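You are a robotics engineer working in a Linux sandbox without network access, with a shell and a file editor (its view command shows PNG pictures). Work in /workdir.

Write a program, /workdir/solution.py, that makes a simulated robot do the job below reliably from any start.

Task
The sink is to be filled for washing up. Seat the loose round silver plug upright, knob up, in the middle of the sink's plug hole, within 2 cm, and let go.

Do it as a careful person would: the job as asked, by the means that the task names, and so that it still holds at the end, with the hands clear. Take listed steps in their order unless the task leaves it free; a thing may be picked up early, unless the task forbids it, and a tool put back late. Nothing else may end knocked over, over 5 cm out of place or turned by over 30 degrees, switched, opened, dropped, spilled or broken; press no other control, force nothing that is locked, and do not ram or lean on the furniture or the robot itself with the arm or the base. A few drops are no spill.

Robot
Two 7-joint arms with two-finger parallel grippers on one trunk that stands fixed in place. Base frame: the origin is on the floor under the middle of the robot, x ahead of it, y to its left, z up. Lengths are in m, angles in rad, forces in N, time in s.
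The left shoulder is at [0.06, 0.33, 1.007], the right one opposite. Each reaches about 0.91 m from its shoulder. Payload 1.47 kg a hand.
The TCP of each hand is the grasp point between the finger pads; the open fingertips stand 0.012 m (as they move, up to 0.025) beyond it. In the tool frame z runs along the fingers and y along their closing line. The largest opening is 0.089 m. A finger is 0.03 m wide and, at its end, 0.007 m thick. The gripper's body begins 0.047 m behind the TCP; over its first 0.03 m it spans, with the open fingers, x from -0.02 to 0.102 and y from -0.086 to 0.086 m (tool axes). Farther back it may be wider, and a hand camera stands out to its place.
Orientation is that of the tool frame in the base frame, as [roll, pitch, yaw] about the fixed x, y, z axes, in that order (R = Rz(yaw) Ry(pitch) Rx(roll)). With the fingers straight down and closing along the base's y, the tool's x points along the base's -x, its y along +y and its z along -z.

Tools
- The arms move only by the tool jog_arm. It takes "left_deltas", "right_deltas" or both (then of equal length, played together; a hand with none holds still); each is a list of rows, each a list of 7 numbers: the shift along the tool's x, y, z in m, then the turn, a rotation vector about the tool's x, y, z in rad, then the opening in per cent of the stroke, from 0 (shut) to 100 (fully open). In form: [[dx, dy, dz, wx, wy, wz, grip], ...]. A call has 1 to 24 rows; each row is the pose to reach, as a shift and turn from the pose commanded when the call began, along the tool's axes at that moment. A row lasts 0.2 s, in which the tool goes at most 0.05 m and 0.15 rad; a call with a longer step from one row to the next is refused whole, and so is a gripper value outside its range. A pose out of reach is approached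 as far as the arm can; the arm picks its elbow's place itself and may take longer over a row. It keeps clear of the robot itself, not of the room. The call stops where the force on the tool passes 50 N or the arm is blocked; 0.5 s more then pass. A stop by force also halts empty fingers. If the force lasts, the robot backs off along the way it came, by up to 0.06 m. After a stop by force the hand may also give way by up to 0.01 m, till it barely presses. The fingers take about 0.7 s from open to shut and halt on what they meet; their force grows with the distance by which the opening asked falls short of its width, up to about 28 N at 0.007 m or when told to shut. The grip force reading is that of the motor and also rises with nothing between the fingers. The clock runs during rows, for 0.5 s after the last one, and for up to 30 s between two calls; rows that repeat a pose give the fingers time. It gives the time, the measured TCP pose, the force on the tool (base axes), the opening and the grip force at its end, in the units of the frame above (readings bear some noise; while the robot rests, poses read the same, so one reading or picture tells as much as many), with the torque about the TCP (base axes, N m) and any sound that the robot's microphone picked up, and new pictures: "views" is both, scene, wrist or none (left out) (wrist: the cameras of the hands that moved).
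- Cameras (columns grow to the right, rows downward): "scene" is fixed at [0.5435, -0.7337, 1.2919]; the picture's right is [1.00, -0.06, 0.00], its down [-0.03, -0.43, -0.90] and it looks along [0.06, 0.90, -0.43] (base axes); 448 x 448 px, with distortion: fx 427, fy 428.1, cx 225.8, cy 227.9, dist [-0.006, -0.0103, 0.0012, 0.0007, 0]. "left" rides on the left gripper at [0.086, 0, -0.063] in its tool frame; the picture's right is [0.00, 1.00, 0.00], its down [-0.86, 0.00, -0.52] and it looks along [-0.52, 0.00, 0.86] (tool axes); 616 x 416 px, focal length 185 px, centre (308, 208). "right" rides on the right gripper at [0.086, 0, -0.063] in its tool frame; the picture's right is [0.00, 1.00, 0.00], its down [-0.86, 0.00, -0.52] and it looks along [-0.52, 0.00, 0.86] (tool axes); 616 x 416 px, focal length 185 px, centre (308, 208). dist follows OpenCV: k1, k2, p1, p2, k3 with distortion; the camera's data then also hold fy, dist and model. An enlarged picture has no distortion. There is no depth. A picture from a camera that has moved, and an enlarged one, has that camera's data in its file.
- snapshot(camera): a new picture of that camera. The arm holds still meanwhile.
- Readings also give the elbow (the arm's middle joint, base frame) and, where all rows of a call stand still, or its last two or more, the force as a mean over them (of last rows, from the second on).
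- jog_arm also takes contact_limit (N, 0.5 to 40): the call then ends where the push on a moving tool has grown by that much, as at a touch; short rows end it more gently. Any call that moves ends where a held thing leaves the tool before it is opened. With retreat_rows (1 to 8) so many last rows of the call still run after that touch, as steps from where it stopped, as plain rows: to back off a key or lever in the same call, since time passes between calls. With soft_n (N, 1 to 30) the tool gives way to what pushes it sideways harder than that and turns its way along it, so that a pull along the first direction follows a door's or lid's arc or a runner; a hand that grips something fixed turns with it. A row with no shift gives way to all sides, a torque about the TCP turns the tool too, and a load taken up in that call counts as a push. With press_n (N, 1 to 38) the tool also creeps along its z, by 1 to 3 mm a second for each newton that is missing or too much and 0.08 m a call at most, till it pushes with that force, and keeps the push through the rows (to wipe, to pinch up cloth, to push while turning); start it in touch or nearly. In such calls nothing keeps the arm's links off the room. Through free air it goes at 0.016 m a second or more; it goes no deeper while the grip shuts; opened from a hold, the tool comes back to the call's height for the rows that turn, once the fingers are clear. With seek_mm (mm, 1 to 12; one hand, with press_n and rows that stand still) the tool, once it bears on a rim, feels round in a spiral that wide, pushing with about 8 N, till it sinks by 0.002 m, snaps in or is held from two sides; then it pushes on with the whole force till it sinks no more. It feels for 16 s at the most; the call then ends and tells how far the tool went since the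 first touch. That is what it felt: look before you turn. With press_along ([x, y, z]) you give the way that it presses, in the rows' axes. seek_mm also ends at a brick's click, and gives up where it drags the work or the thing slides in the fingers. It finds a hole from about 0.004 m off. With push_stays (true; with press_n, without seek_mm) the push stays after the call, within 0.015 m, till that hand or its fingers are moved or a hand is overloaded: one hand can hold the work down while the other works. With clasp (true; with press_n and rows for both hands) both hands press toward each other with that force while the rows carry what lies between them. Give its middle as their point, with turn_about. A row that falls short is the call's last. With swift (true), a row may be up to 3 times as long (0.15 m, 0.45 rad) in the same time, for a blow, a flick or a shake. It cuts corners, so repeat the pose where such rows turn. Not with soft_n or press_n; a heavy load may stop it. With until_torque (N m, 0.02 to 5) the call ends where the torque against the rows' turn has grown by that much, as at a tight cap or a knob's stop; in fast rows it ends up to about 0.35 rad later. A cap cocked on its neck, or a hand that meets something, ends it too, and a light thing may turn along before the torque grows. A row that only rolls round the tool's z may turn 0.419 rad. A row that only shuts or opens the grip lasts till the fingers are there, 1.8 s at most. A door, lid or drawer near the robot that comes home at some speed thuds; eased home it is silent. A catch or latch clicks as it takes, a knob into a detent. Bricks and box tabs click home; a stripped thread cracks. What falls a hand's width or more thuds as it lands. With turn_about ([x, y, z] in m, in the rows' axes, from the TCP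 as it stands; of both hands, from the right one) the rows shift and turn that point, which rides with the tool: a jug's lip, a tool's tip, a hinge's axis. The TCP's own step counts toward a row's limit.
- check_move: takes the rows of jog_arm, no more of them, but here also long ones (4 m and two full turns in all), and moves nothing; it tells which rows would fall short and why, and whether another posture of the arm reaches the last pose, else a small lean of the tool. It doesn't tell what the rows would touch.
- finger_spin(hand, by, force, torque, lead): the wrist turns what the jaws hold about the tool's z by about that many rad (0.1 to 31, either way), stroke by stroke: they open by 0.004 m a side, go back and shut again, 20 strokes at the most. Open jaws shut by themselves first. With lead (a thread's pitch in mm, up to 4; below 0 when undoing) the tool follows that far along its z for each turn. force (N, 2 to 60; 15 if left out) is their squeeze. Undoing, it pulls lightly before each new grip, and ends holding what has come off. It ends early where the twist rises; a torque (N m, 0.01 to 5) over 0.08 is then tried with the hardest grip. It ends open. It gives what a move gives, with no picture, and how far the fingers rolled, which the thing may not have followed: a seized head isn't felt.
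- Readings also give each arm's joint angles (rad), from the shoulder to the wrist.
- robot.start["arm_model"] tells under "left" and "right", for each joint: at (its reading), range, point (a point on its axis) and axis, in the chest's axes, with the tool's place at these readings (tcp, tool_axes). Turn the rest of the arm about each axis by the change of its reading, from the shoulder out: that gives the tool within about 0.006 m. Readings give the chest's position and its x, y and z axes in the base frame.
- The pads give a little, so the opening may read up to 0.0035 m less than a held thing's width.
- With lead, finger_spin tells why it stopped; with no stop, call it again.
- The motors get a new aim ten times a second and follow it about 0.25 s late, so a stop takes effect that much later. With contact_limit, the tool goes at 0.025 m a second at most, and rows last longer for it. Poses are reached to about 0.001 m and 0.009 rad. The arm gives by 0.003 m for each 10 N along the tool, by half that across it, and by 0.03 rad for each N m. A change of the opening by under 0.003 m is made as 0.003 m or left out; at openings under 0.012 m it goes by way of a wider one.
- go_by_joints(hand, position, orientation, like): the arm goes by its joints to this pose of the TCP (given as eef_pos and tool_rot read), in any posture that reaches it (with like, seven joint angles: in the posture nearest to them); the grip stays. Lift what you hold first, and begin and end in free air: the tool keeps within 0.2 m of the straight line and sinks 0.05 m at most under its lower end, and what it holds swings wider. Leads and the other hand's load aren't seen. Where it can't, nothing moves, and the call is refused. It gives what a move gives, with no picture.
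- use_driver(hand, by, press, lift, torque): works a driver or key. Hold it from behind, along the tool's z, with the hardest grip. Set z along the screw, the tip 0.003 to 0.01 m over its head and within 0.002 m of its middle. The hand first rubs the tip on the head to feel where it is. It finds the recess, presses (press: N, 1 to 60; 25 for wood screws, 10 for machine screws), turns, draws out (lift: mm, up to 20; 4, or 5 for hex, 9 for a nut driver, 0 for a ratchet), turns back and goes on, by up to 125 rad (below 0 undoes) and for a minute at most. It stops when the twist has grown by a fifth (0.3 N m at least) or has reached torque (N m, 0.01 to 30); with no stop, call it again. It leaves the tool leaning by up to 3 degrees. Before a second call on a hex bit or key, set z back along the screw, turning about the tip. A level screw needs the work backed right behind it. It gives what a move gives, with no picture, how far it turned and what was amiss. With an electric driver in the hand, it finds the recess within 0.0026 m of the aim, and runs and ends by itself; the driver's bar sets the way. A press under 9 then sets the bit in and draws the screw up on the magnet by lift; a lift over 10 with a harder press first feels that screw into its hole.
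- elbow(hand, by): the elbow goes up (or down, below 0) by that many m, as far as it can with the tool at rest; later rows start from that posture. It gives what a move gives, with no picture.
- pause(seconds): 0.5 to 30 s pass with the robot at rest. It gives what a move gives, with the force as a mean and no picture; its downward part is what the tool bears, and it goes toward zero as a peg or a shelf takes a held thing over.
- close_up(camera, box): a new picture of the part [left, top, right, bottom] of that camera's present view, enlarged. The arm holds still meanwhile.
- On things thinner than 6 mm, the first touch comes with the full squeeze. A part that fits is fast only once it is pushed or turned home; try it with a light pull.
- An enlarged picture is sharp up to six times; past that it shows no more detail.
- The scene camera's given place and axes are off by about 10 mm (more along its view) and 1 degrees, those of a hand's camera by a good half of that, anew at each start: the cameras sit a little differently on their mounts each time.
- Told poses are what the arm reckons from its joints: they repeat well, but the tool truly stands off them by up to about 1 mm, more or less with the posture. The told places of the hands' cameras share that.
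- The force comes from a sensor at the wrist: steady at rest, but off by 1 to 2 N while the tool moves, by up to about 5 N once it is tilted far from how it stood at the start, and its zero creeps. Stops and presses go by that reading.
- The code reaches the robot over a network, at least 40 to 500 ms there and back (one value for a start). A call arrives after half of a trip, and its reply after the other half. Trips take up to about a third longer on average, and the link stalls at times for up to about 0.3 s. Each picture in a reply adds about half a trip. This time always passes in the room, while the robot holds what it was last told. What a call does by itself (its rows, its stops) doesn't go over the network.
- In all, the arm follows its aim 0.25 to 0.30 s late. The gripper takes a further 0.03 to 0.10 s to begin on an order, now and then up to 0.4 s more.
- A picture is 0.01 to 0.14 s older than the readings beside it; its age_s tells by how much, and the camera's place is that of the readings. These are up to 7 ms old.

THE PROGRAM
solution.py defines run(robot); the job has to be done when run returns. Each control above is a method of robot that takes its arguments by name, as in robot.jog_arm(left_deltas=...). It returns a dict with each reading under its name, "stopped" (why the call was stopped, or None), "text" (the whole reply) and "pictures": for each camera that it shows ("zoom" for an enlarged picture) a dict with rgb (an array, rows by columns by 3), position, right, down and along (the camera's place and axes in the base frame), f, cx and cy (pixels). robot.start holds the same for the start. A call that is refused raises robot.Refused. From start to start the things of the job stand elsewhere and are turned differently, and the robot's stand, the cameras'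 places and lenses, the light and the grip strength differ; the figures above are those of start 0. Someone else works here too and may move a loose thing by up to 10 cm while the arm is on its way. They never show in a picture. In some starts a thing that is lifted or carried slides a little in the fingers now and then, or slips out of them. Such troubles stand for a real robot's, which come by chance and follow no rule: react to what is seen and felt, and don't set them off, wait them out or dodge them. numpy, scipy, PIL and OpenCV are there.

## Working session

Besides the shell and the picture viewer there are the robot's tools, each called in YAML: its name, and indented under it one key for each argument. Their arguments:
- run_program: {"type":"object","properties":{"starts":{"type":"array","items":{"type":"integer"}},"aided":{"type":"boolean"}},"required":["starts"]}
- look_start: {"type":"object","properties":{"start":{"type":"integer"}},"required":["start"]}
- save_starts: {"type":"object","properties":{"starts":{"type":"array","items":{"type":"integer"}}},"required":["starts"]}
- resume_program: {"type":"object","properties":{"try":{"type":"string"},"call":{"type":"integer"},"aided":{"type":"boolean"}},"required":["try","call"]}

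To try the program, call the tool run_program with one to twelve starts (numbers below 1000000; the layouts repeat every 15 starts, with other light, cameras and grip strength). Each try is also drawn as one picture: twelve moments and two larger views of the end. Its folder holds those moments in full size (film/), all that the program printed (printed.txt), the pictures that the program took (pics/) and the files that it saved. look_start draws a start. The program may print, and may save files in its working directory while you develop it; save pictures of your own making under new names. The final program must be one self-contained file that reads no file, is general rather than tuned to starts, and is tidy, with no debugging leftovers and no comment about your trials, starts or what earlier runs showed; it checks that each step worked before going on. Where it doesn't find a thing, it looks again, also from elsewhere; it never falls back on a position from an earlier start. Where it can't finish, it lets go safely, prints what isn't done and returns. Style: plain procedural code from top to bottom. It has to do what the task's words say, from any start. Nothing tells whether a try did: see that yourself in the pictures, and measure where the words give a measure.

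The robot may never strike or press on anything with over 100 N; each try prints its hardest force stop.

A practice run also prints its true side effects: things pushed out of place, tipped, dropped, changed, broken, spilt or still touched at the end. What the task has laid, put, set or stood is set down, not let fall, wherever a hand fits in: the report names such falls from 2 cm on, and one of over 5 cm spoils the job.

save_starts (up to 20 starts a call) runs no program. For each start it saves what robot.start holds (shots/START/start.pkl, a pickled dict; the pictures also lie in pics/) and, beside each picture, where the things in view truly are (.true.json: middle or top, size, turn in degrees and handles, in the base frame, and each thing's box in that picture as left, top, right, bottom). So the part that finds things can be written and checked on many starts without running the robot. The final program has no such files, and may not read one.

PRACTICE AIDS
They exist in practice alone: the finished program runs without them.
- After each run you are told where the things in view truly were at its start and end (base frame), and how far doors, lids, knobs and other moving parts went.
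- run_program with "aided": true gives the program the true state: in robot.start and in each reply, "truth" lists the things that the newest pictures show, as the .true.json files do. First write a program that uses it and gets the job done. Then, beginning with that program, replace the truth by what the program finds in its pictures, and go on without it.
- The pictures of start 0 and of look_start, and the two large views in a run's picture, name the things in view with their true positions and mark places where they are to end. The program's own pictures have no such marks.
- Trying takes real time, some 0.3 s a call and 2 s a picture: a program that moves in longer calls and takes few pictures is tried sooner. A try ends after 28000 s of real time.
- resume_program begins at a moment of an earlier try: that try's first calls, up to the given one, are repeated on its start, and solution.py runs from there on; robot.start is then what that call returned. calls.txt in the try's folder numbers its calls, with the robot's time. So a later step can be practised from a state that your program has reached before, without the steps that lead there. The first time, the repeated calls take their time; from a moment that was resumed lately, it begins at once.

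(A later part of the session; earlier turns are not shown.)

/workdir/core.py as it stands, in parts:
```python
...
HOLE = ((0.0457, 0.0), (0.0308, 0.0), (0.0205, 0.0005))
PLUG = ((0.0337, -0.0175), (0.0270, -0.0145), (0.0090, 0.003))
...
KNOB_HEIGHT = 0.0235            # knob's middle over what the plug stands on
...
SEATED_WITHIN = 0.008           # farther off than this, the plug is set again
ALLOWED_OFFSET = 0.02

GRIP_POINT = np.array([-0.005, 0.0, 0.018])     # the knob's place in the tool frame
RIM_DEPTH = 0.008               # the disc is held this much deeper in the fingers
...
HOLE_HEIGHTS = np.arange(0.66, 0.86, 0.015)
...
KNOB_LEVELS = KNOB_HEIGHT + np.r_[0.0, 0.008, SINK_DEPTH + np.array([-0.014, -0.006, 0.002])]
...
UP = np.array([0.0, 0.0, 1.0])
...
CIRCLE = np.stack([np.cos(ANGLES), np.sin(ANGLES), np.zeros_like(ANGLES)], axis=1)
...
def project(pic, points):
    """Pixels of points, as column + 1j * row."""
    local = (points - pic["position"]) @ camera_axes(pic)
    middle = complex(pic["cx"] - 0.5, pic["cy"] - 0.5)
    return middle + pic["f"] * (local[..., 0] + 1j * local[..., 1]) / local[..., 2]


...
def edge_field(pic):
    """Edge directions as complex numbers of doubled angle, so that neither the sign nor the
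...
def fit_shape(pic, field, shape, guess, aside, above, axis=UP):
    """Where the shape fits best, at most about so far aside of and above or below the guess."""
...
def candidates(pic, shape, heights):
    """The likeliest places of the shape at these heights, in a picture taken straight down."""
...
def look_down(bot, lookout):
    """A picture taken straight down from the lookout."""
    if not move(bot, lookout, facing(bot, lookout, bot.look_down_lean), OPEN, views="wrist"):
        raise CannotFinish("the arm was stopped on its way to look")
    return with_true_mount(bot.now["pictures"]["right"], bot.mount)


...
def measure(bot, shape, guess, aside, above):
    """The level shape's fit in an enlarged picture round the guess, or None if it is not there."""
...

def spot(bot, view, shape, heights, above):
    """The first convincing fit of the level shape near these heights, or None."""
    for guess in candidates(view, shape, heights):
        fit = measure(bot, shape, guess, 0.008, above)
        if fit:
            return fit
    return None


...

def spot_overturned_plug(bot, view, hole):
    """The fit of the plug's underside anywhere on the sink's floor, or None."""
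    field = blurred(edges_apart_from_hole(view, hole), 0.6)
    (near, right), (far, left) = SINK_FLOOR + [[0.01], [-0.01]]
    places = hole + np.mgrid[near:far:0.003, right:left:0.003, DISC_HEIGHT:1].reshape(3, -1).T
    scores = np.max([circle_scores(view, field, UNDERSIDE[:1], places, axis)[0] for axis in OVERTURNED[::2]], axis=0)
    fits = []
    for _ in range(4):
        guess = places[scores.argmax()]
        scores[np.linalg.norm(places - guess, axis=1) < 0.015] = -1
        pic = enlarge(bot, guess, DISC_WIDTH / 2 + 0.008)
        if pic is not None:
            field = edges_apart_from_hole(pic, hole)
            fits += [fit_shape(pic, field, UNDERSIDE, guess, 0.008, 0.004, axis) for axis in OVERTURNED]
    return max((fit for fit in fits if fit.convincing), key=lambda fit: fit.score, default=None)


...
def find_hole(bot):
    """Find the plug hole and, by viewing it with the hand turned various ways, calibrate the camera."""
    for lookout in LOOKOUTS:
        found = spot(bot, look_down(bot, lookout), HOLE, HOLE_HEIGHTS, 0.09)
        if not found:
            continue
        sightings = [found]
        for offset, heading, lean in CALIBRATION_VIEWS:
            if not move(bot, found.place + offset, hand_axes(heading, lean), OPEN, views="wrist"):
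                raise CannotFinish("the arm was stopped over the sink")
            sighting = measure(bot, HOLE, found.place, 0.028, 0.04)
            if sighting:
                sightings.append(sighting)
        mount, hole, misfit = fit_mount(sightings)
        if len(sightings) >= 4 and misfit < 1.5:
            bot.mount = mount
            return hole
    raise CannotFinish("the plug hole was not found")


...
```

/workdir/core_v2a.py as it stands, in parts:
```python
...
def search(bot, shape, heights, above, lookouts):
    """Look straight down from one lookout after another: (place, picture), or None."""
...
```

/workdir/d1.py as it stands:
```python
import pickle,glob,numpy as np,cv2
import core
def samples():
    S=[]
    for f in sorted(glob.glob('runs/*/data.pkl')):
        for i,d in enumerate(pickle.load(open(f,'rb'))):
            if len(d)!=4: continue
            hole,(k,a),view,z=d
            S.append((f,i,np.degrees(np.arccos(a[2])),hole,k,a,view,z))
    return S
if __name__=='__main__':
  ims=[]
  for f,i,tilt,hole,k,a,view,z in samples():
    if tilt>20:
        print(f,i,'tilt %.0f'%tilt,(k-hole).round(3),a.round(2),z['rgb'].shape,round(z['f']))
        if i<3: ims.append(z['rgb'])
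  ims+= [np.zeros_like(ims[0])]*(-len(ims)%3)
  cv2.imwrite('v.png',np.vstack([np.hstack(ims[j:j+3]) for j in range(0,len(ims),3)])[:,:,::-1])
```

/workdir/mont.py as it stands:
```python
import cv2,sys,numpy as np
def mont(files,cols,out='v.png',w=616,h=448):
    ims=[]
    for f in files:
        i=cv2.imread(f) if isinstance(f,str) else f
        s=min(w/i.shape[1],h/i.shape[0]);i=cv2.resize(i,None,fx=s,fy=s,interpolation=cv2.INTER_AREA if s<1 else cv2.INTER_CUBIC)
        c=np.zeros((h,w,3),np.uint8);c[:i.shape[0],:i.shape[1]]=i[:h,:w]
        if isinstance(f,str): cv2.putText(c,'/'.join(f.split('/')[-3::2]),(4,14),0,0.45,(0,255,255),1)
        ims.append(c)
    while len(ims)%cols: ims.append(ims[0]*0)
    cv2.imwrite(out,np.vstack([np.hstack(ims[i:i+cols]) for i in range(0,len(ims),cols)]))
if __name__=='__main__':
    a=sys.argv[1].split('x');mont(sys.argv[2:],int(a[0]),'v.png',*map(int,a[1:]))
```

run_program:
  starts: [0,5,8,1,2,3,4,6]
  aided: true

```text
start 0: the program ran to its end; ended at 85 s after 54 calls; force stops 0; side effects: wash sink drain1 plug tipped; wash sink drain1 plug was dropped, not set down; picture: runs/019_start0/film.png
truly, at the start (base frame, m): plug middle [0.655, 0.069, 0.925], turned 0.0 degrees; kitchen sink plug hole top [0.823, -0.225, 0.74], turned -90.0 degrees; microwave door middle [0.708, 0.556, 0.991], turned to 0.0 degrees (shut 0.0, open 100.0); microwave power dial middle [0.68, 0.326, 1.044], turned to 180.0 degrees (shut 0.0, open 180.0); microwave timer dial middle [0.68, 0.326, 0.947], turned to -0.0 degrees (shut 0.0, open 300.0)
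truly, at the end (base frame, m): plug middle [0.883, -0.067, 0.757], turned 101.0 degrees; kitchen sink plug hole top [0.823, -0.225, 0.74], turned -90.0 degrees; microwave door middle [0.708, 0.556, 0.991], turned to 0.0 degrees (shut 0.0, open 100.0); tub of dish soap middle [0.745, -0.605, 0.932], turned 0.0 degrees; microwave power dial middle [0.68, 0.326, 1.044], turned to 180.0 degrees (shut 0.0, open 180.0); microwave timer dial middle [0.68, 0.326, 0.947], turned to -0.0 degrees (shut 0.0, open 300.0)
truly, parts that move: microwave door turns from 0 (shut) to 100 (open) degrees: 0 at the start, 0 to 0 on the way, 0 at the end; microwave power dial turns from 0 (shut) to 180 (open) degrees: 180 at the start, 180 to 180 on the way, 180 at the end; microwave timer dial turns from 0 (shut) to 300 (open) degrees: -0 at the start, -0 to -0 on the way, -0 at the end; tap spout turns from 0 (shut) to 60 (open) degrees: 60 at the start, 60 to 60 on the way, 60 at the end; tap lever turns from 0 (shut) to 40 (open) degrees: 0 at the start, 0 to 0 on the way, 0 at the end
PLUG [-0.168  0.294  0.191] up 0.68 (true [-0.168  0.295  0.193] 3); grip True dz -4.3; [NOTE 50.5 ['heard: thud, thud']] carry False 58.0 [ 0.701 -0.295  1.14 ]; The plug slipped from the fingers; looking again.
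PLUG [0.059 0.153 0.02 ] [ 0.17  0.63 -0.75] 0.65 (true [0.061 0.164 0.009] 139); Not done: the plug is not seated, because the plug lies where the hand cannot get at it.

start 5: the program ran to its end; ended at 122 s after 59 calls; force stops 0; side effects: none; picture: runs/019_start5/film.png
truly, at the start (base frame, m): plug middle [0.705, 0.069, 0.925], turned 0.0 degrees; kitchen sink plug hole top [0.873, -0.225, 0.74], turned -90.0 degrees; microwave door middle [0.758, 0.556, 0.991], turned to 0.0 degrees (shut 0.0, open 100.0); microwave power dial middle [0.73, 0.326, 1.044], turned to 180.0 degrees (shut 0.0, open 180.0)
truly, at the end (base frame, m): plug middle [0.874, -0.224, 0.754], turned 16.0 degrees; kitchen sink plug hole top [0.873, -0.225, 0.74], turned -90.0 degrees; tap lever middle [1.078, -0.285, 0.982], turned to 0.0 degrees (shut 0.0, open 40.0); tap spout middle [1.039, -0.292, 1.182], turned to 60.0 degrees (shut 0.0, open 60.0); microwave door middle [0.758, 0.556, 0.991], turned to 0.0 degrees (shut 0.0, open 100.0); microwave power dial middle [0.73, 0.326, 1.044], turned to 180.0 degrees (shut 0.0, open 180.0)
truly, parts that move: microwave door turns from 0 (shut) to 100 (open) degrees: 0 at the start, 0 to 0 on the way, 0 at the end; microwave power dial turns from 0 (shut) to 180 (open) degrees: 180 at the start, 180 to 180 on the way, 180 at the end; microwave timer dial turns from 0 (shut) to 300 (open) degrees: -0 at the start, -0 to -0 on the way, -0 at the end; tap lever turns from 0 (shut) to 40 (open) degrees: 0 at the start, 0 to 0 on the way, 0 at the end; tap spout turns from 0 (shut) to 60 (open) degrees: 60 at the start, 60 to 60 on the way, 60 at the end; left sink unit sink cupboard door turns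 from 0 (shut) to 94 (open) degrees: 0 at the start, 0 to 0 on the way, 0 at the end
PLUG [-0.018  0.005  0.039] up 0.46 (true [-0.169  0.295  0.194] 3); The plug is not where it was seen, or the way to it is blocked; looking again.
PLUG [-0.168  0.296  0.194] up 0.54 (true [-0.169  0.295  0.194] 3); grip True dz -3.2; [NOTE 68.2 ['heard: thud']] carry False 76.0 [ 0.771 -0.115  1.139]; The plug slipped from the fingers; looking again.
[NOTE 77.6 ['right hand out of reach, approached as far as the arm can: row 1 (row 1: the arm is stretched; short by 0.004 m and 0.0 rad)']] PLUG [-0.061  0.137  0.023] up 0.82 (true [-0.061  0.137  0.022] 0); grip True dz -4.4; carry True 108.5 ; PLUG [-0.     0.001  0.022] up 0.64 (true [0.    0.001 0.023] 0); Done: the plug stands knob up, 1 mm from the middle of the plug hole.

start 8: the program ran to its end; ended at 215 s after 149 calls; force stops 0; side effects: none; picture: runs/019_start8/film.png
truly, at the start (base frame, m): plug middle [0.705, 0.069, 0.925], turned 0.0 degrees; kitchen sink plug hole top [0.873, -0.225, 0.74], turned -90.0 degrees; microwave power dial middle [0.73, 0.326, 1.044], turned to 180.0 degrees (shut 0.0, open 180.0); microwave timer dial middle [0.73, 0.326, 0.947], turned to -0.0 degrees (shut 0.0, open 300.0)
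truly, at the end (base frame, m): plug middle [0.873, -0.225, 0.754], turned 5.0 degrees; kitchen sink plug hole top [0.873, -0.225, 0.74], turned -90.0 degrees; microwave power dial middle [0.73, 0.326, 1.044], turned to 180.0 degrees (shut 0.0, open 180.0); microwave timer dial middle [0.73, 0.326, 0.947], turned to -0.0 degrees (shut 0.0, open 300.0)
truly, parts that move: microwave power dial turns from 0 (shut) to 180 (open) degrees: 180 at the start, 180 to 180 on the way, 180 at the end; microwave timer dial turns from 0 (shut) to 300 (open) degrees: -0 at the start, -0 to -0 on the way, -0 at the end; tap lever turns from 0 (shut) to 40 (open) degrees: 0 at the start, 0 to 0 on the way, 0 at the end; right sink unit sink cupboard door turns from 0 (shut) to 94 (open) degrees: 0 at the start, 0 to 0 on the way, 0 at the end; left sink unit sink cupboard door turns from 0 (shut) to 94 (open) degrees: 0 at the start, 0 to 0 on the way, 0 at the end
PLUG [-0.169  0.295  0.19 ] up 0.63 (true [-0.168  0.295  0.194] 3); grip True dz -4.7; [NOTE 45.1 ['heard: thud']] carry False 52.1 [ 0.772 -0.195  1.14 ]; The plug slipped from the fingers; looking again.
[NOTE 53.6 ['right hand out of reach, approached as far as the arm can: row 4 (row 4: the arm is stretched; short by 0.013 m and 0.0 rad)']] PLUG [-0.125 -0.038  0.027] [-0.17  0.63 -0.75] 0.69 (true [-0.129 -0.025  0.01 ] 138); plan [-37. -12. -20.] [-54. -12. -20.] to 139; shift True; PLUG [-0.077 -0.042  0.026] [ 0.    0.66 -0.75] 0.64 (true [-0.076 -0.029  0.01 ] 138); plan [-89.  40.  -9.] [100. -28.  14.] to 70; shift True; PLUG [-0.082 -0.024  0.023] up 0.83 (true [-0.081 -0.023  0.022] 0); grip True dz -3.9; [NOTE 173.9 ['stopped in row 3 (right hand): the held thing left the tool; the commanded pose is now the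 measured one']] carry False 173.9 [ 0.873 -0.225  0.787]; The plug slipped from the fingers; looking again.
PLUG [-0.014 -0.007  0.022] up 0.70 (true [-0.013 -0.007  0.022] 0); grip True dz -4.6; carry True 200.4 ; PLUG [-0.    -0.001  0.019] up 0.50 (true [ 0.    -0.     0.023] 0); Done: the plug stands knob up, 1 mm from the middle of the plug hole.

start 1: the program ran to its end; ended at 235 s after 117 calls; force stops 0; side effects: none; picture: runs/019_start1/film.png
truly, at the start (base frame, m): plug middle [0.655, 0.019, 0.925], turned 0.0 degrees; kitchen sink plug hole top [0.823, -0.275, 0.74], turned -90.0 degrees; microwave power dial middle [0.68, 0.276, 1.044], turned to 180.0 degrees (shut 0.0, open 180.0); microwave timer dial middle [0.68, 0.276, 0.947], turned to -0.0 degrees (shut 0.0, open 300.0)
truly, at the end (base frame, m): plug middle [0.824, -0.275, 0.754], turned -96.0 degrees; kitchen sink plug hole top [0.823, -0.275, 0.74], turned -90.0 degrees; tap spout middle [0.989, -0.342, 1.182], turned to 60.0 degrees (shut 0.0, open 60.0); microwave power dial middle [0.68, 0.276, 1.044], turned to 180.0 degrees (shut 0.0, open 180.0); microwave door middle [0.708, 0.506, 0.991], turned to 0.0 degrees (shut 0.0, open 100.0); microwave timer dial middle [0.68, 0.276, 0.947], turned to -0.0 degrees (shut 0.0, open 300.0)
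truly, parts that move: microwave power dial turns from 0 (shut) to 180 (open) degrees: 180 at the start, 180 to 180 on the way, 180 at the end; microwave timer dial turns from 0 (shut) to 300 (open) degrees: -0 at the start, -0 to -0 on the way, -0 at the end; microwave door turns from 0 (shut) to 100 (open) degrees: 0 at the start, 0 to 0 on the way, 0 at the end; tap spout turns from 0 (shut) to 60 (open) degrees: 60 at the start, 60 to 60 on the way, 60 at the end; tap lever turns from 0 (shut) to 40 (open) degrees: 0 at the start, 0 to 0 on the way, 0 at the end; left sink unit sink cupboard door turns from 0 (shut) to 94 (open) degrees: 0 at the start, 0 to 0 on the way, 0 at the end; right sink unit sink cupboard door turns from 0 (shut) to 94 (open) degrees: 0 at the start, 0 to 0 on the way, 0 at the end
PLUG [-0.168  0.295  0.191] up 0.71 (true [-0.169  0.295  0.191] 3); grip True dz -5.2; [NOTE 51.5 ['heard: thud']] carry False 59.3 [ 0.711 -0.259  1.142]; The plug slipped from the fingers; looking again.
PLUG [-0.085  0.075  0.027] [ 0.46  0.46 -0.75] 0.64 (true [-0.077  0.085  0.007] 140); plan [-123.   24.  -18.] [ 83. -40.   9.] to 76; shift True; PLUG [-0.073 -0.025  0.02 ] up 0.72 (true [-0.073 -0.025  0.019] 0); The plug is not where it was seen, or the way to it is blocked; looking again.
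PLUG [-0.157 -0.063  0.021] up 0.64 (true [-0.158 -0.063  0.019] 0); solution.py:699: RuntimeWarning: invalid value encountered in arccos
  _wrap('plan_shift',lambda a,o:print('plan',_ang(o[0]),_ang(o[1]),'to %.0f'%np.degrees(np.arccos((o[1]@o[0].T@a[3])[2])),end='; '))
plan [ -3. -16.   0.] [-80. -16.   0.] to nan; grip True dz -2.9; shift True; PLUG [-0.074 -0.039  0.021] up 0.73 (true [-0.075 -0.039  0.019] 0); grip True dz -5.5; carry True 220.8 ; PLUG [0.    0.    0.027] up 0.65 (true [-0.    0.    0.02] 0); Done: the plug stands knob up, 0 mm from the middle of the plug hole.

start 2: the program ran to its end; ended at 68 s after 54 calls; force stops 0; side effects: wash sink drain1 plug tipped; wash sink drain1 plug was dropped, not set down; picture: runs/019_start2/film.png
truly, at the start (base frame, m): plug middle [0.655, 0.069, 0.925], turned 0.0 degrees; kitchen sink plug hole top [0.823, -0.225, 0.74], turned -90.0 degrees; microwave power dial middle [0.68, 0.326, 1.044], turned to 180.0 degrees (shut 0.0, open 180.0); microwave timer dial middle [0.68, 0.326, 0.947], turned to -0.0 degrees (shut 0.0, open 300.0)
truly, at the end (base frame, m): plug middle [0.866, -0.398, 0.757], turned 106.0 degrees; kitchen sink plug hole top [0.823, -0.225, 0.74], turned -90.0 degrees; tap spout middle [0.989, -0.292, 1.182], turned to 60.0 degrees (shut 0.0, open 60.0); tub of dish soap middle [0.747, -0.605, 0.932], turned 0.0 degrees; microwave door middle [0.708, 0.556, 0.991], turned to 0.0 degrees (shut 0.0, open 100.0)
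truly, parts that move: microwave power dial turns from 0 (shut) to 180 (open) degrees: 180 at the start, 180 to 180 on the way, 180 at the end; microwave timer dial turns from 0 (shut) to 300 (open) degrees: -0 at the start, -0 to -0 on the way, -0 at the end; microwave door turns from 0 (shut) to 100 (open) degrees: 0 at the start, 0 to 0 on the way, 0 at the end; tap spout turns from 0 (shut) to 60 (open) degrees: 60 at the start, 60 to 60 on the way, 60 at the end; tap lever turns from 0 (shut) to 40 (open) degrees: 0 at the start, 0 to 0 on the way, 0 at the end
PLUG [-0.168  0.294  0.191] up 0.70 (true [-0.168  0.295  0.194] 3); grip True dz -4.7; [NOTE 37.7 ['right hand out of reach, approached as far as the arm can: row 8 (row 8: the arm is stretched; short by 0.027 m and 0.0 rad)']] [NOTE 44.8 ['heard: thud']] carry False 51.6 [ 0.769 -0.285  1.139]; The plug slipped from the fingers; looking again.
PLUG [ 0.039 -0.181  0.019] [ 0.46  0.46 -0.75] 0.55 (true [ 0.047 -0.169  0.01 ] 139); Not done: the plug is not seated, because the plug lies where the hand cannot get at it.

start 3: the program ran to its end; ended at 100 s after 47 calls; force stops 0; side effects: none; picture: runs/019_start3/film.png
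truly, at the start (base frame, m): plug middle [0.655, 0.019, 0.925], turned 0.0 degrees; kitchen sink plug hole top [0.823, -0.275, 0.74], turned -90.0 degrees; microwave door middle [0.708, 0.506, 0.991], turned to 0.0 degrees (shut 0.0, open 100.0); microwave power dial middle [0.68, 0.276, 1.044], turned to 180.0 degrees (shut 0.0, open 180.0); microwave timer dial middle [0.68, 0.276, 0.947], turned to -0.0 degrees (shut 0.0, open 300.0)
truly, at the end (base frame, m): plug middle [0.823, -0.276, 0.755], turned 19.0 degrees; kitchen sink plug hole top [0.823, -0.275, 0.74], turned -90.0 degrees; tap lever middle [1.028, -0.335, 0.982], turned to 0.0 degrees (shut 0.0, open 40.0); tap spout middle [0.989, -0.342, 1.182], turned to 60.0 degrees (shut 0.0, open 60.0); microwave door middle [0.708, 0.506, 0.991], turned to 0.0 degrees (shut 0.0, open 100.0); microwave power dial middle [0.68, 0.276, 1.044], turned to 180.0 degrees (shut 0.0, open 180.0); microwave timer dial middle [0.68, 0.276, 0.947], turned to -0.0 degrees (shut 0.0, open 300.0)
truly, parts that move: microwave door turns from 0 (shut) to 100 (open) degrees: 0 at the start, 0 to 0 on the way, 0 at the end; microwave power dial turns from 0 (shut) to 180 (open) degrees: 180 at the start, 180 to 180 on the way, 180 at the end; microwave timer dial turns from 0 (shut) to 300 (open) degrees: -0 at the start, -0 to -0 on the way, -0 at the end; tap lever turns from 0 (shut) to 40 (open) degrees: 0 at the start, 0 to 0 on the way, 0 at the end; tap spout turns from 0 (shut) to 60 (open) degrees: 60 at the start, 60 to 60 on the way, 60 at the end
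PLUG [-0.168  0.295  0.194] up 0.71 (true [-0.168  0.296  0.196] 3); grip True dz -5.0; [NOTE 44.5 ['right hand out of reach, approached as far as the arm can: row 7 (row 7: the arm is stretched; short by 0.034 m and 0.0 rad)']] [NOTE 50.4 ['heard: thud']] carry False 58.2 [ 0.756 -0.257  1.138]; The plug slipped from the fingers; looking again.
PLUG [-0.032  0.035  0.023] up 0.83 (true [-0.031  0.036  0.024] 0); grip True dz -5.5; carry True 87.2 ; PLUG [-0.001 -0.001  0.024] up 0.63 (true [-0.    -0.     0.026] 0); Done: the plug stands knob up, 2 mm from the middle of the plug hole.

start 4: the program ran to its end; ended at 154 s after 87 calls; force stops 0; side effects: none; picture: runs/019_start4/film.png
truly, at the start (base frame, m): plug middle [0.655, 0.019, 0.925], turned 0.0 degrees; kitchen sink plug hole top [0.823, -0.275, 0.74], turned -90.0 degrees; microwave power dial middle [0.68, 0.276, 1.044], turned to 180.0 degrees (shut 0.0, open 180.0); microwave timer dial middle [0.68, 0.276, 0.947], turned to -0.0 degrees (shut 0.0, open 300.0)
truly, at the end (base frame, m): plug middle [0.822, -0.276, 0.754], turned 62.0 degrees; kitchen sink plug hole top [0.823, -0.275, 0.74], turned -90.0 degrees; tap spout middle [0.989, -0.342, 1.182], turned to 60.0 degrees (shut 0.0, open 60.0); tub of dish soap middle [0.896, -0.655, 0.932], turned 0.0 degrees; microwave door middle [0.708, 0.506, 0.991], turned to 0.0 degrees (shut 0.0, open 100.0); microwave timer dial middle [0.68, 0.276, 0.947], turned to -0.0 degrees (shut 0.0, open 300.0)
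truly, parts that move: microwave power dial turns from 0 (shut) to 180 (open) degrees: 180 at the start, 180 to 180 on the way, 180 at the end; microwave timer dial turns from 0 (shut) to 300 (open) degrees: -0 at the start, -0 to -0 on the way, -0 at the end; microwave door turns from 0 (shut) to 100 (open) degrees: 0 at the start, 0 to 0 on the way, 0 at the end; tap spout turns from 0 (shut) to 60 (open) degrees: 60 at the start, 60 to 60 on the way, 60 at the end; tap lever turns from 0 (shut) to 40 (open) degrees: 0 at the start, 0 to 0 on the way, 0 at the end; right sink unit sink cupboard door turns from 0 (shut) to 94 (open) degrees: 0 at the start, 0 to 0 on the way, 0 at the end
PLUG [-0.167  0.294  0.193] up 0.73 (true [-0.167  0.296  0.196] 3); grip True dz -4.1; [NOTE 42.9 ['right hand out of reach, approached as far as the arm can: row 9 (row 9: the arm is stretched; short by 0.004 m and 0.0 rad)']] [NOTE 49.0 ['heard: thud']] carry False 56.7 [ 0.724 -0.305  1.138]; The plug slipped from the fingers; looking again.
PLUG [0.007 0.055 0.027] [ 0.33 -0.57 -0.75] 0.65 (true [0.015 0.046 0.012] 139); plan [-72. -20. -19.] [-46.  40.  18.] to 78; shift True; PLUG [-0.086 -0.026  0.022] up 0.73 (true [-0.085 -0.025  0.024] 0); grip True dz -4.1; carry True 142.2 ; PLUG [-0.002 -0.     0.03 ] up 0.63 (true [-0.    -0.     0.025] 0); Done: the plug stands knob up, 2 mm from the middle of the plug hole.

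start 6: the program ran to its end; ended at 109 s after 47 calls; force stops 0; side effects: none; picture: runs/019_start6/film.png
truly, at the start (base frame, m): plug middle [0.655, 0.069, 0.925], turned 0.0 degrees; kitchen sink plug hole top [0.823, -0.225, 0.74], turned -90.0 degrees; microwave power dial middle [0.68, 0.326, 1.044], turned to 180.0 degrees (shut 0.0, open 180.0)
truly, at the end (base frame, m): plug middle [0.823, -0.225, 0.753], turned 59.0 degrees; kitchen sink plug hole top [0.823, -0.225, 0.74], turned -90.0 degrees; tap spout middle [0.989, -0.292, 1.182], turned to 60.0 degrees (shut 0.0, open 60.0); microwave power dial middle [0.68, 0.326, 1.044], turned to 180.0 degrees (shut 0.0, open 180.0); tub of dish soap middle [0.851, -0.605, 0.932], turned 0.0 degrees; microwave timer dial middle [0.68, 0.326, 0.947], turned to -0.0 degrees (shut 0.0, open 300.0); microwave door middle [0.708, 0.556, 0.991], turned to 0.0 degrees (shut 0.0, open 100.0)
truly, parts that move: microwave power dial turns from 0 (shut) to 180 (open) degrees: 180 at the start, 180 to 180 on the way, 180 at the end; microwave timer dial turns from 0 (shut) to 300 (open) degrees: -0 at the start, -0 to -0 on the way, -0 at the end; microwave door turns from 0 (shut) to 100 (open) degrees: 0 at the start, 0 to 0 on the way, 0 at the end; tap spout turns from 0 (shut) to 60 (open) degrees: 60 at the start, 60 to 60 on the way, 60 at the end; tap lever turns from 0 (shut) to 40 (open) degrees: 0 at the start, 0 to 0 on the way, 0 at the end
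PLUG [-0.168  0.294  0.191] up 0.69 (true [-0.167  0.296  0.195] 3); grip True dz -5.0; [NOTE 48.7 ['right hand out of reach, approached as far as the arm can: row 11 (row 11: the arm is stretched; short by 0.02 m and 0.0 rad)']] [NOTE 55.5 ['heard: thud']] carry False 63.4 [ 0.731 -0.329  1.139]; The plug slipped from the fingers; looking again.
PLUG [-0.021 -0.006  0.021] up 0.72 (true [-0.02  -0.004  0.023] 0); grip True dz -5.2; carry True 94.4 ; PLUG [-0.001  0.     0.029] up 0.65 (true [0.001 0.001 0.023] 0); Done: the plug stands knob up, 1 mm from the middle of the plug hole.
```

```bash
cd /workdir && grep -n "fit" runs/019_start5/log.txt | head -20; grep fit runs/019_start8/log.txt | tail -4; ls runs/019_start5/pics | grep png | head -30 | tr '\n' ' '; ls runs/019_start8/pics | grep png | tail -5 | tr '\n' ' '
```

```text
3:  fit [ 0.8757 -0.2262  0.7314] [0. 0. 1.] 0.86 True
5:  fit [ 0.8739 -0.222   0.7389] [0. 0. 1.] 0.93 True
7:  fit [ 0.8733 -0.2232  0.7378] [0. 0. 1.] 0.93 True
9:  fit [ 0.8713 -0.2227  0.7392] [0. 0. 1.] 0.93 True
11:  fit [ 0.8714 -0.2247  0.7377] [0. 0. 1.] 0.92 True
13:  fit [ 0.8559 -0.2195  0.7792] [0. 0. 1.] 0.46 True
16:  fit [ 0.8755 -0.2224  0.7924] [0. 0. 1.] 0.53 False
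20:  fit [ 0.8675 -0.2242  0.7438] [0. 0. 1.] 0.37 False
21:  fit [ 1.0236 -0.4566  0.7435] [0. 0. 1.] 0.12 False
22:  fit [ 0.6348 -0.5298  0.7683] [0. 0. 1.] 0.17 False
23:  fit [0.5464 0.0558 0.745 ] [0. 0. 1.] 0.22 False
24:  fit [ 0.7038 -0.418   0.9048] [0. 0. 1.] 0.11 False
26:  fit [0.706  0.0709 0.9344] [0. 0. 1.] 0.54 True
28:  fit [0.7057 0.0699 0.9337] [0. 0. 1.] 0.63 True
30:  fit [0.7056 0.0699 0.9345] [0. 0. 1.] 0.65 True
42:  fit [ 0.8132 -0.0874  0.7632] [0. 0. 1.] 0.82 True
45:  fit [ 0.8135 -0.0867  0.7621] [0. 0. 1.] 0.78 True
47:  fit [ 0.8136 -0.0867  0.7625] [0. 0. 1.] 0.75 True
59:  fit [ 0.8738 -0.224   0.7616] [0. 0. 1.] 0.64 True
  fit [ 0.7231 -0.2321  0.7673] [0. 0. 1.] 0.11 False
  fit [ 0.7122 -0.3871  0.9379] [0. 0. 1.] 0.13 False
  fit [ 0.8519 -0.1964  0.9111] [0. 0. 1.] 0.36 False
  fit [ 0.8728 -0.2254  0.7589] [0. 0. 1.] 0.50 True
000_left.png 000_right.png 000_scene.png 002_right.png 004_zoom.png 005_right.png 006_zoom.png 007_right.png 009_zoom.png 010_right.png 011_zoom.png 012_right.png 014_zoom.png 015_right.png 016_zoom.png 019_right.png 021_zoom.png 024_right.png 026_zoom.png 027_zoom.png 028_zoom.png 029_zoom.png 030_zoom.png 031_right.png 033_zoom.png 034_right.png 035_zoom.png 036_right.png 038_zoom.png 053_right.png 173_zoom.png 174_zoom.png 175_right.png 176_zoom.png 177_zoom.png 
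```

```bash
cd /workdir && tail -22 runs/019_start8/log.txt | cut -c1-150; ls runs/019_start8/pics | grep png | tail -14 | tr '\n' ' '; python3 mont.py 3 runs/019_start5/pics/{015_right,016_zoom,033_zoom}.png $(ls runs/019_start8/pics/*_right.png | tail -2) runs/019_start8/pics/177_zoom.png
```

```text
jog_arm 3 190.5 [0.8557, -0.2319, 0.8052] [3.136, -0.457, 0.131] F [0.0, 0.2, 0.3] w 0.0668 0.1 [0.112, 1.119, 0.021, 0.948, -0.031, 0.618, 0.009] []
  fit [ 0.8601 -0.2315  0.7628] [0. 0. 1.] 0.71 True
jog_arm 4 192.4 [0.8568, -0.2314, 0.786] [-3.136, -0.464, 0.117] F [0.6, 0.5, 0.5] w 0.036 0.1 [0.11, 1.155, 0.023, 0.941, -0.026, 0.583, 0.016] []
jog_arm 19 195.6 [0.8567, -0.2316, 0.7757] [-3.136, -0.463, 0.117] F [0.0, 0.4, 0.9] w 0.036 0.2 [0.11, 1.176, 0.023, 0.93, -0.028, 0.572, 0.016] ["st
jog_arm 2 197.1 [0.857, -0.2314, 0.7765] [-3.137, -0.464, 0.117] F [1.2, 0.5, 2.0] w 0.02 25.8 [0.11, 1.175, 0.023, 0.932, -0.026, 0.571, 0.016] []
jog_arm 4 198.5 [0.8571, -0.2324, 0.8062] [-3.136, -0.462, 0.117] F [0.7, 0.9, -0.1] w 0.02 26.0 [0.108, 1.121, 0.024, 0.946, -0.026, 0.614, 0.014] []
jog_arm 1 199.4 [0.8689, -0.2251, 0.8064] [3.136, -0.464, 0.131] F [0.6, 0.5, 0.2] w 0.02 26.3 [0.122, 1.211, 0.019, 0.777, -0.031, 0.691, 0.016] []
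jog_arm 1 200.4 [0.8694, -0.2255, 0.8007] [-3.135, -0.461, 0.134] F [0.7, 0.4, -0.1] w 0.02 26.1 [0.113, 1.232, 0.031, 0.754, -0.026, 0.696, -0.002] [
jog_arm 21 205.0 [0.8697, -0.2254, 0.7766] [-3.136, -0.463, 0.134] F [1.9, 0.6, -0.4] w 0.02 26.4 [0.115, 1.281, 0.03, 0.733, -0.026, 0.667, -0.002] [
jog_arm 2 206.2 [0.8697, -0.2251, 0.7773] [-3.136, -0.463, 0.134] F [0.4, 0.5, 0.2] w 0.0356 0.1 [0.115, 1.279, 0.03, 0.733, -0.026, 0.668, -0.002] []
jog_arm 4 207.7 [0.869, -0.2244, 0.8264] [-3.137, -0.461, 0.134] F [0.5, 0.9, -0.2] w 0.0356 0.2 [0.115, 1.183, 0.03, 0.768, -0.026, 0.73, 0.0] []
jog_arm 6 209.6 [0.818, -0.2317, 0.9913] [3.14, -0.536, 0.131] F [0.6, 0.8, 0.1] w 0.0668 0.1 [0.112, 0.674, 0.028, 1.229, -0.028, 0.703, 0.014] []
jog_arm 1 211.0 [0.8183, -0.2313, 1.0153] [3.14, -0.548, 0.122] F [0.7, 0.7, 0.5] w 0.0848 0.0 [0.115, 0.658, 0.023, 1.192, -0.03, 0.744, 0.026] []
  fit [ 1.0227 -0.4542  0.7463] [0. 0. 1.] 0.11 False
  fit [ 0.6317 -0.5457  0.748 ] [0. 0. 1.] 0.14 False
  fit [ 0.6881 -0.0972  0.9358] [0. 0. 1.] 0.13 False
  fit [ 0.9319 -0.1274  0.9165] [0. 0. 1.] 0.19 False
  fit [ 0.7231 -0.2321  0.7673] [0. 0. 1.] 0.11 False
  fit [ 0.7122 -0.3871  0.9379] [0. 0. 1.] 0.13 False
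jog_arm 2 214.1 [0.7783, -0.1624, 1.013] [3.14, -0.541, 0.23] F [0.9, 0.5, 0.7] w 0.0848 0.1 [0.185, 0.548, 0.059, 1.374, -0.049, 0.682, 0.026] []
  fit [ 0.8519 -0.1964  0.9111] [0. 0. 1.] 0.36 False
  fit [ 0.8728 -0.2254  0.7589] [0. 0. 1.] 0.50 True
152_right.png 153_zoom.png 154_right.png 156_zoom.png 168_right.png 169_zoom.png 170_zoom.png 171_zoom.png 172_zoom.png 173_zoom.png 174_zoom.png 175_right.png 176_zoom.png 177_zoom.png 
```

View /workdir/v.png

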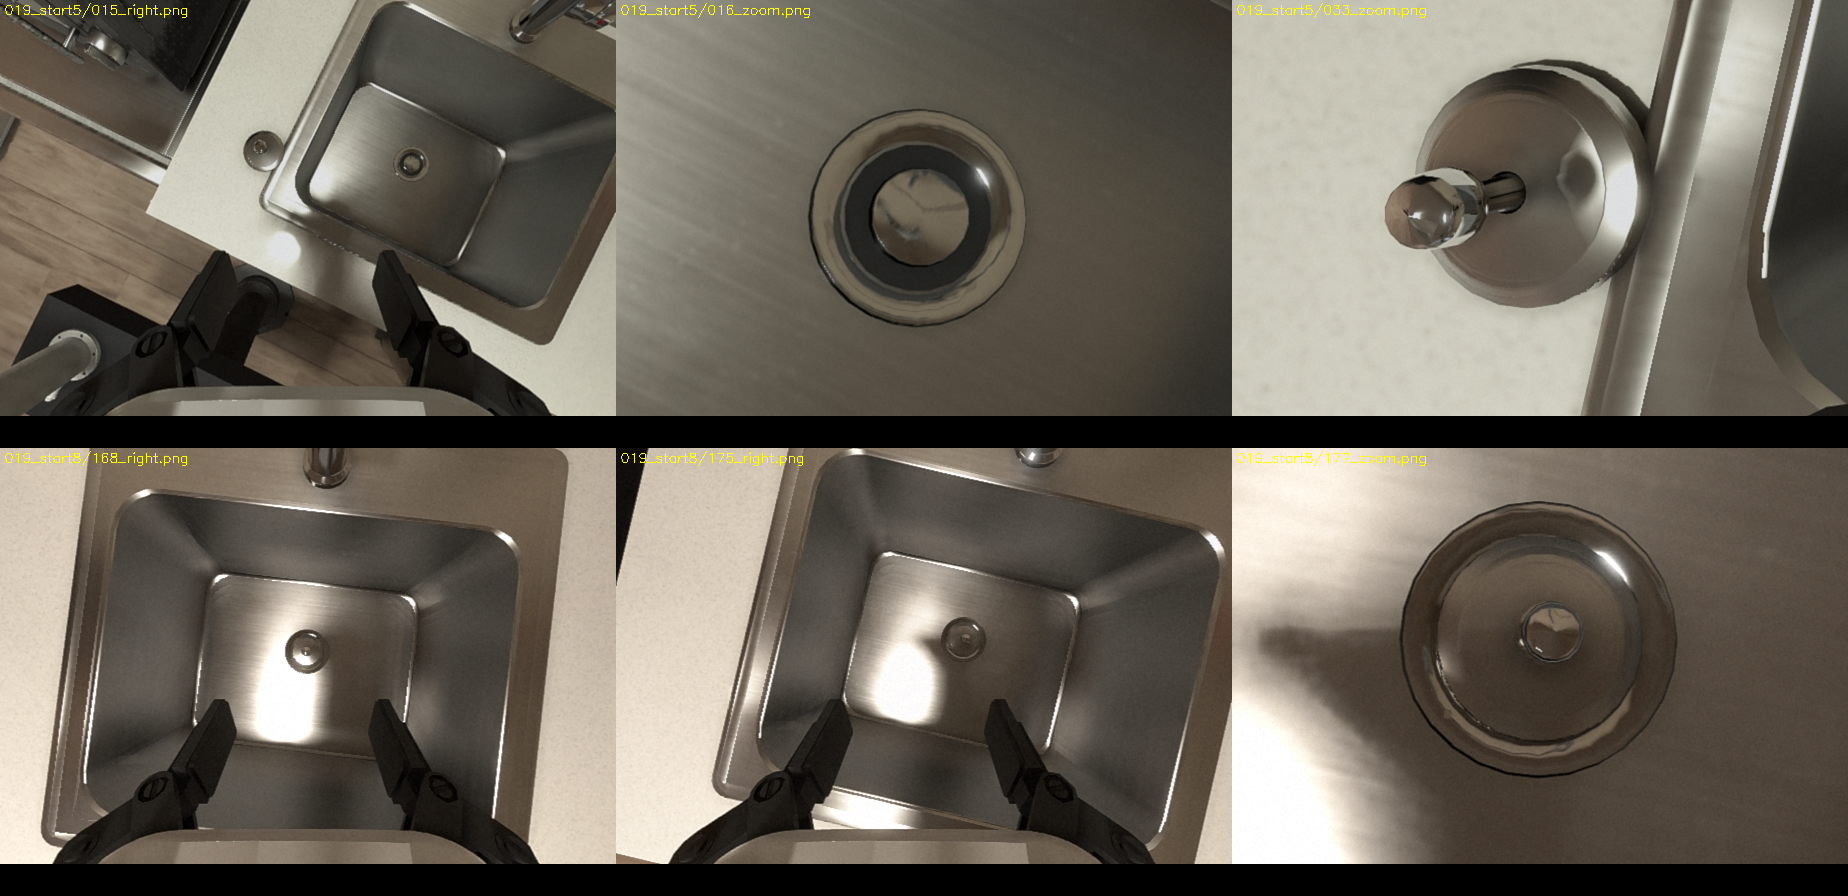

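```bash
cd /workdir && cat > d6.py <<'E'
from d1 import *
from core import *
import re
rows=[]
for f,i,tilt,hole,k,a,view,z in samples():
    d=np.linalg.norm((k-hole)[:2])
    if d<0.045:
        F=edge_field(z)
        h=fit_shape(z,F,HOLE,hole,0.004,0.004)
        u=fit_shape(z,F,PLUG,hole+KNOB_HEIGHT*UP,0.008,0.02)
        c=candidates(view,PLUG,hole[2]+KNOB_LEVELS)
        rank=[j for j,g in enumerate(c) if np.linalg.norm(g-k)<0.02]
        rows.append((d,'%s %d d %.0f hole %.2f | plug-from-seat %.2f %s err %.0f dz %.0f rank %s'%(f[5:-9],i,d*1000,h.score,u.score,u.convincing,1000*np.linalg.norm((u.place-k)[:2]),1000*(u.place-k)[2],rank)))
for r in sorted(rows): print(r[1])
first=[]
for f in sorted(glob.glob('runs/*/log.txt')):
    L=[l for l in open(f) if l.startswith('  fit')][:5]
    sc=[]
    for l in L:
        m=re.search(r'\] \[([^\]]*)\]\s*([\d.]+)?',l)
        if not m: continue
        sc.append(float(m.group(2)) if m.group(2) else np.mean([float(x) for x in m.group(1).split()]))
    if len(sc)==5: first.append(sc)
first=np.array(first);print(len(first));print(np.percentile(first,[0,5,25,50,100],axis=0).round(2))
E
python3 d6.py
```

```text
015_start1 3 d 1 hole 0.34 | plug-from-seat 0.66 True err 1 dz -0 rank [0]
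015_start1 4 d 1 hole 0.39 | plug-from-seat 0.56 True err 2 dz -2 rank [0]
015_start1 5 d 1 hole 0.43 | plug-from-seat 0.70 True err 1 dz 3 rank [0]
015_start5 6 d 1 hole 0.34 | plug-from-seat 0.64 True err 0 dz 2 rank [0]
015_start5 7 d 1 hole 0.41 | plug-from-seat 0.52 True err 1 dz -1 rank [0]
015_start5 8 d 1 hole 0.45 | plug-from-seat 0.71 True err 1 dz 4 rank [0]
017_start20 12 d 1 hole 0.34 | plug-from-seat 0.63 True err 0 dz -3 rank [0]
017_start20 13 d 1 hole 0.35 | plug-from-seat 0.54 True err 1 dz -1 rank [0]
017_start20 14 d 1 hole 0.44 | plug-from-seat 0.69 True err 0 dz -1 rank [0]
015_start4 3 d 1 hole 0.33 | plug-from-seat 0.62 True err 2 dz -2 rank [0]
015_start4 4 d 1 hole 0.37 | plug-from-seat 0.53 True err 4 dz 11 rank [0]
015_start4 5 d 1 hole 0.39 | plug-from-seat 0.67 True err 2 dz 1 rank [0]
015_start8 3 d 1 hole 0.32 | plug-from-seat 0.65 True err 2 dz -2 rank [0]
015_start8 4 d 1 hole 0.36 | plug-from-seat 0.49 True err 2 dz 2 rank [0]
015_start8 5 d 1 hole 0.38 | plug-from-seat 0.71 True err 3 dz 2 rank [0]
017_start2 6 d 1 hole 0.35 | plug-from-seat 0.66 True err 1 dz 0 rank [0]
017_start2 7 d 1 hole 0.43 | plug-from-seat 0.53 True err 1 dz -2 rank [1]
017_start2 8 d 1 hole 0.45 | plug-from-seat 0.71 True err 2 dz 5 rank [0]
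015_start2 6 d 1 hole 0.33 | plug-from-seat 0.65 True err 1 dz 0 rank [0]
015_start2 7 d 1 hole 0.44 | plug-from-seat 0.52 True err 1 dz -3 rank [0]
015_start2 8 d 1 hole 0.43 | plug-from-seat 0.70 True err 3 dz 5 rank [0]
017_start1 10 d 1 hole 0.44 | plug-from-seat 0.53 True err 2 dz -1 rank [0]
017_start1 11 d 1 hole 0.47 | plug-from-seat 0.68 True err 1 dz 3 rank [0]
017_start1 9 d 1 hole 0.38 | plug-from-seat 0.66 True err 1 dz 2 rank [0]
015_start0 6 d 2 hole 0.35 | plug-from-seat 0.67 True err 1 dz 2 rank [0]
015_start0 7 d 2 hole 0.43 | plug-from-seat 0.51 True err 1 dz -2 rank [0]
015_start0 8 d 2 hole 0.46 | plug-from-seat 0.71 True err 2 dz 4 rank [0]
017_start1 6 d 24 hole 0.57 | plug-from-seat 0.29 False err 25 dz 20 rank [0]
017_start1 7 d 24 hole 0.57 | plug-from-seat 0.27 False err 31 dz 12 rank [0]
017_start1 8 d 24 hole 0.51 | plug-from-seat 0.25 False err 17 dz 9 rank [0]
017_start1 3 d 36 hole 0.62 | plug-from-seat 0.23 False err 39 dz 21 rank [0]
017_start1 4 d 36 hole 0.60 | plug-from-seat 0.22 False err 34 dz 23 rank []
017_start1 5 d 36 hole 0.58 | plug-from-seat 0.27 False err 45 dz -4 rank [0]
017_start1 0 d 38 hole 0.64 | plug-from-seat 0.25 False err 43 dz 23 rank [0]
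017_start1 1 d 38 hole 0.61 | plug-from-seat 0.26 False err 35 dz 19 rank [1]
017_start1 2 d 38 hole 0.58 | plug-from-seat 0.27 False err 48 dz 10 rank [0]
20
[[0.84 0.91 0.91 0.91 0.91]
 [0.84 0.91 0.91 0.91 0.91]
 [0.84 0.92 0.91 0.93 0.91]
 [0.85 0.92 0.92 0.94 0.92]
 [0.87 0.94 0.93 0.95 0.94]]
```

```bash
cd /workdir && python3 - <<'E'
s=open('core.py').read()
def rep(a,b,n=1):
    global s
    assert s.count(a)==n,(a,s.count(a))
    s=s.replace(a,b)
def between(a,b,new):
    global s
    i=s.index(a);j=s.index(b,i)
    s=s[:i]+new+s[j:]
between("def spot(bot","def spot_overturned_plug(",'''def first_fit(bot, shape, guesses, above):
    for guess in guesses:
        fit = measure(bot, shape, guess, 0.008, above)
        if fit:
            return fit
    return None


def spot_upright_plug(bot, view, hole):
    """The fit of the plug standing knob up, or None. The hole's own rings can pass for a plug,
    so it is looked for there only if they are not seen bare."""
    guesses = candidates(view, PLUG, hole[2] + KNOB_LEVELS)
    rings = measure(bot, HOLE, hole, 0.004, 0.004)
    if rings and rings.score > BARE_HOLE_SCORE:
        middle = project(view, hole)
        radius = np.abs(project(view, hole + HOLE[1][0] * CIRCLE) - middle).max()
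        guesses = [guess for guess in guesses if abs(project(view, guess) - middle) > radius]
    else:
        guesses.insert(0, hole + KNOB_HEIGHT * UP)
    return first_fit(bot, PLUG, guesses, 0.02)


''')
rep("spot(bot, look_down(bot, lookout), HOLE, HOLE_HEIGHTS, 0.09)","first_fit(bot, HOLE, candidates(look_down(bot, lookout), HOLE, HOLE_HEIGHTS), 0.09)")
rep("ALLOWED_OFFSET = 0.02\n","ALLOWED_OFFSET = 0.02\nBARE_HOLE_SCORE = 0.7           # share of the hole's rings that shows when nothing covers it\n")
open('core.py','w').write(s)
s=open('log_tail.py').read()
rep("np.arccos((o[1]@o[0].T@a[3])[2])","np.arccos((o[1]@o[0].T@a[3])[2].clip(-1,1))")
open('log_tail.py','w').write(s)
E
cat core.py log_tail.py > solution.py
```

```text
(no output)
```

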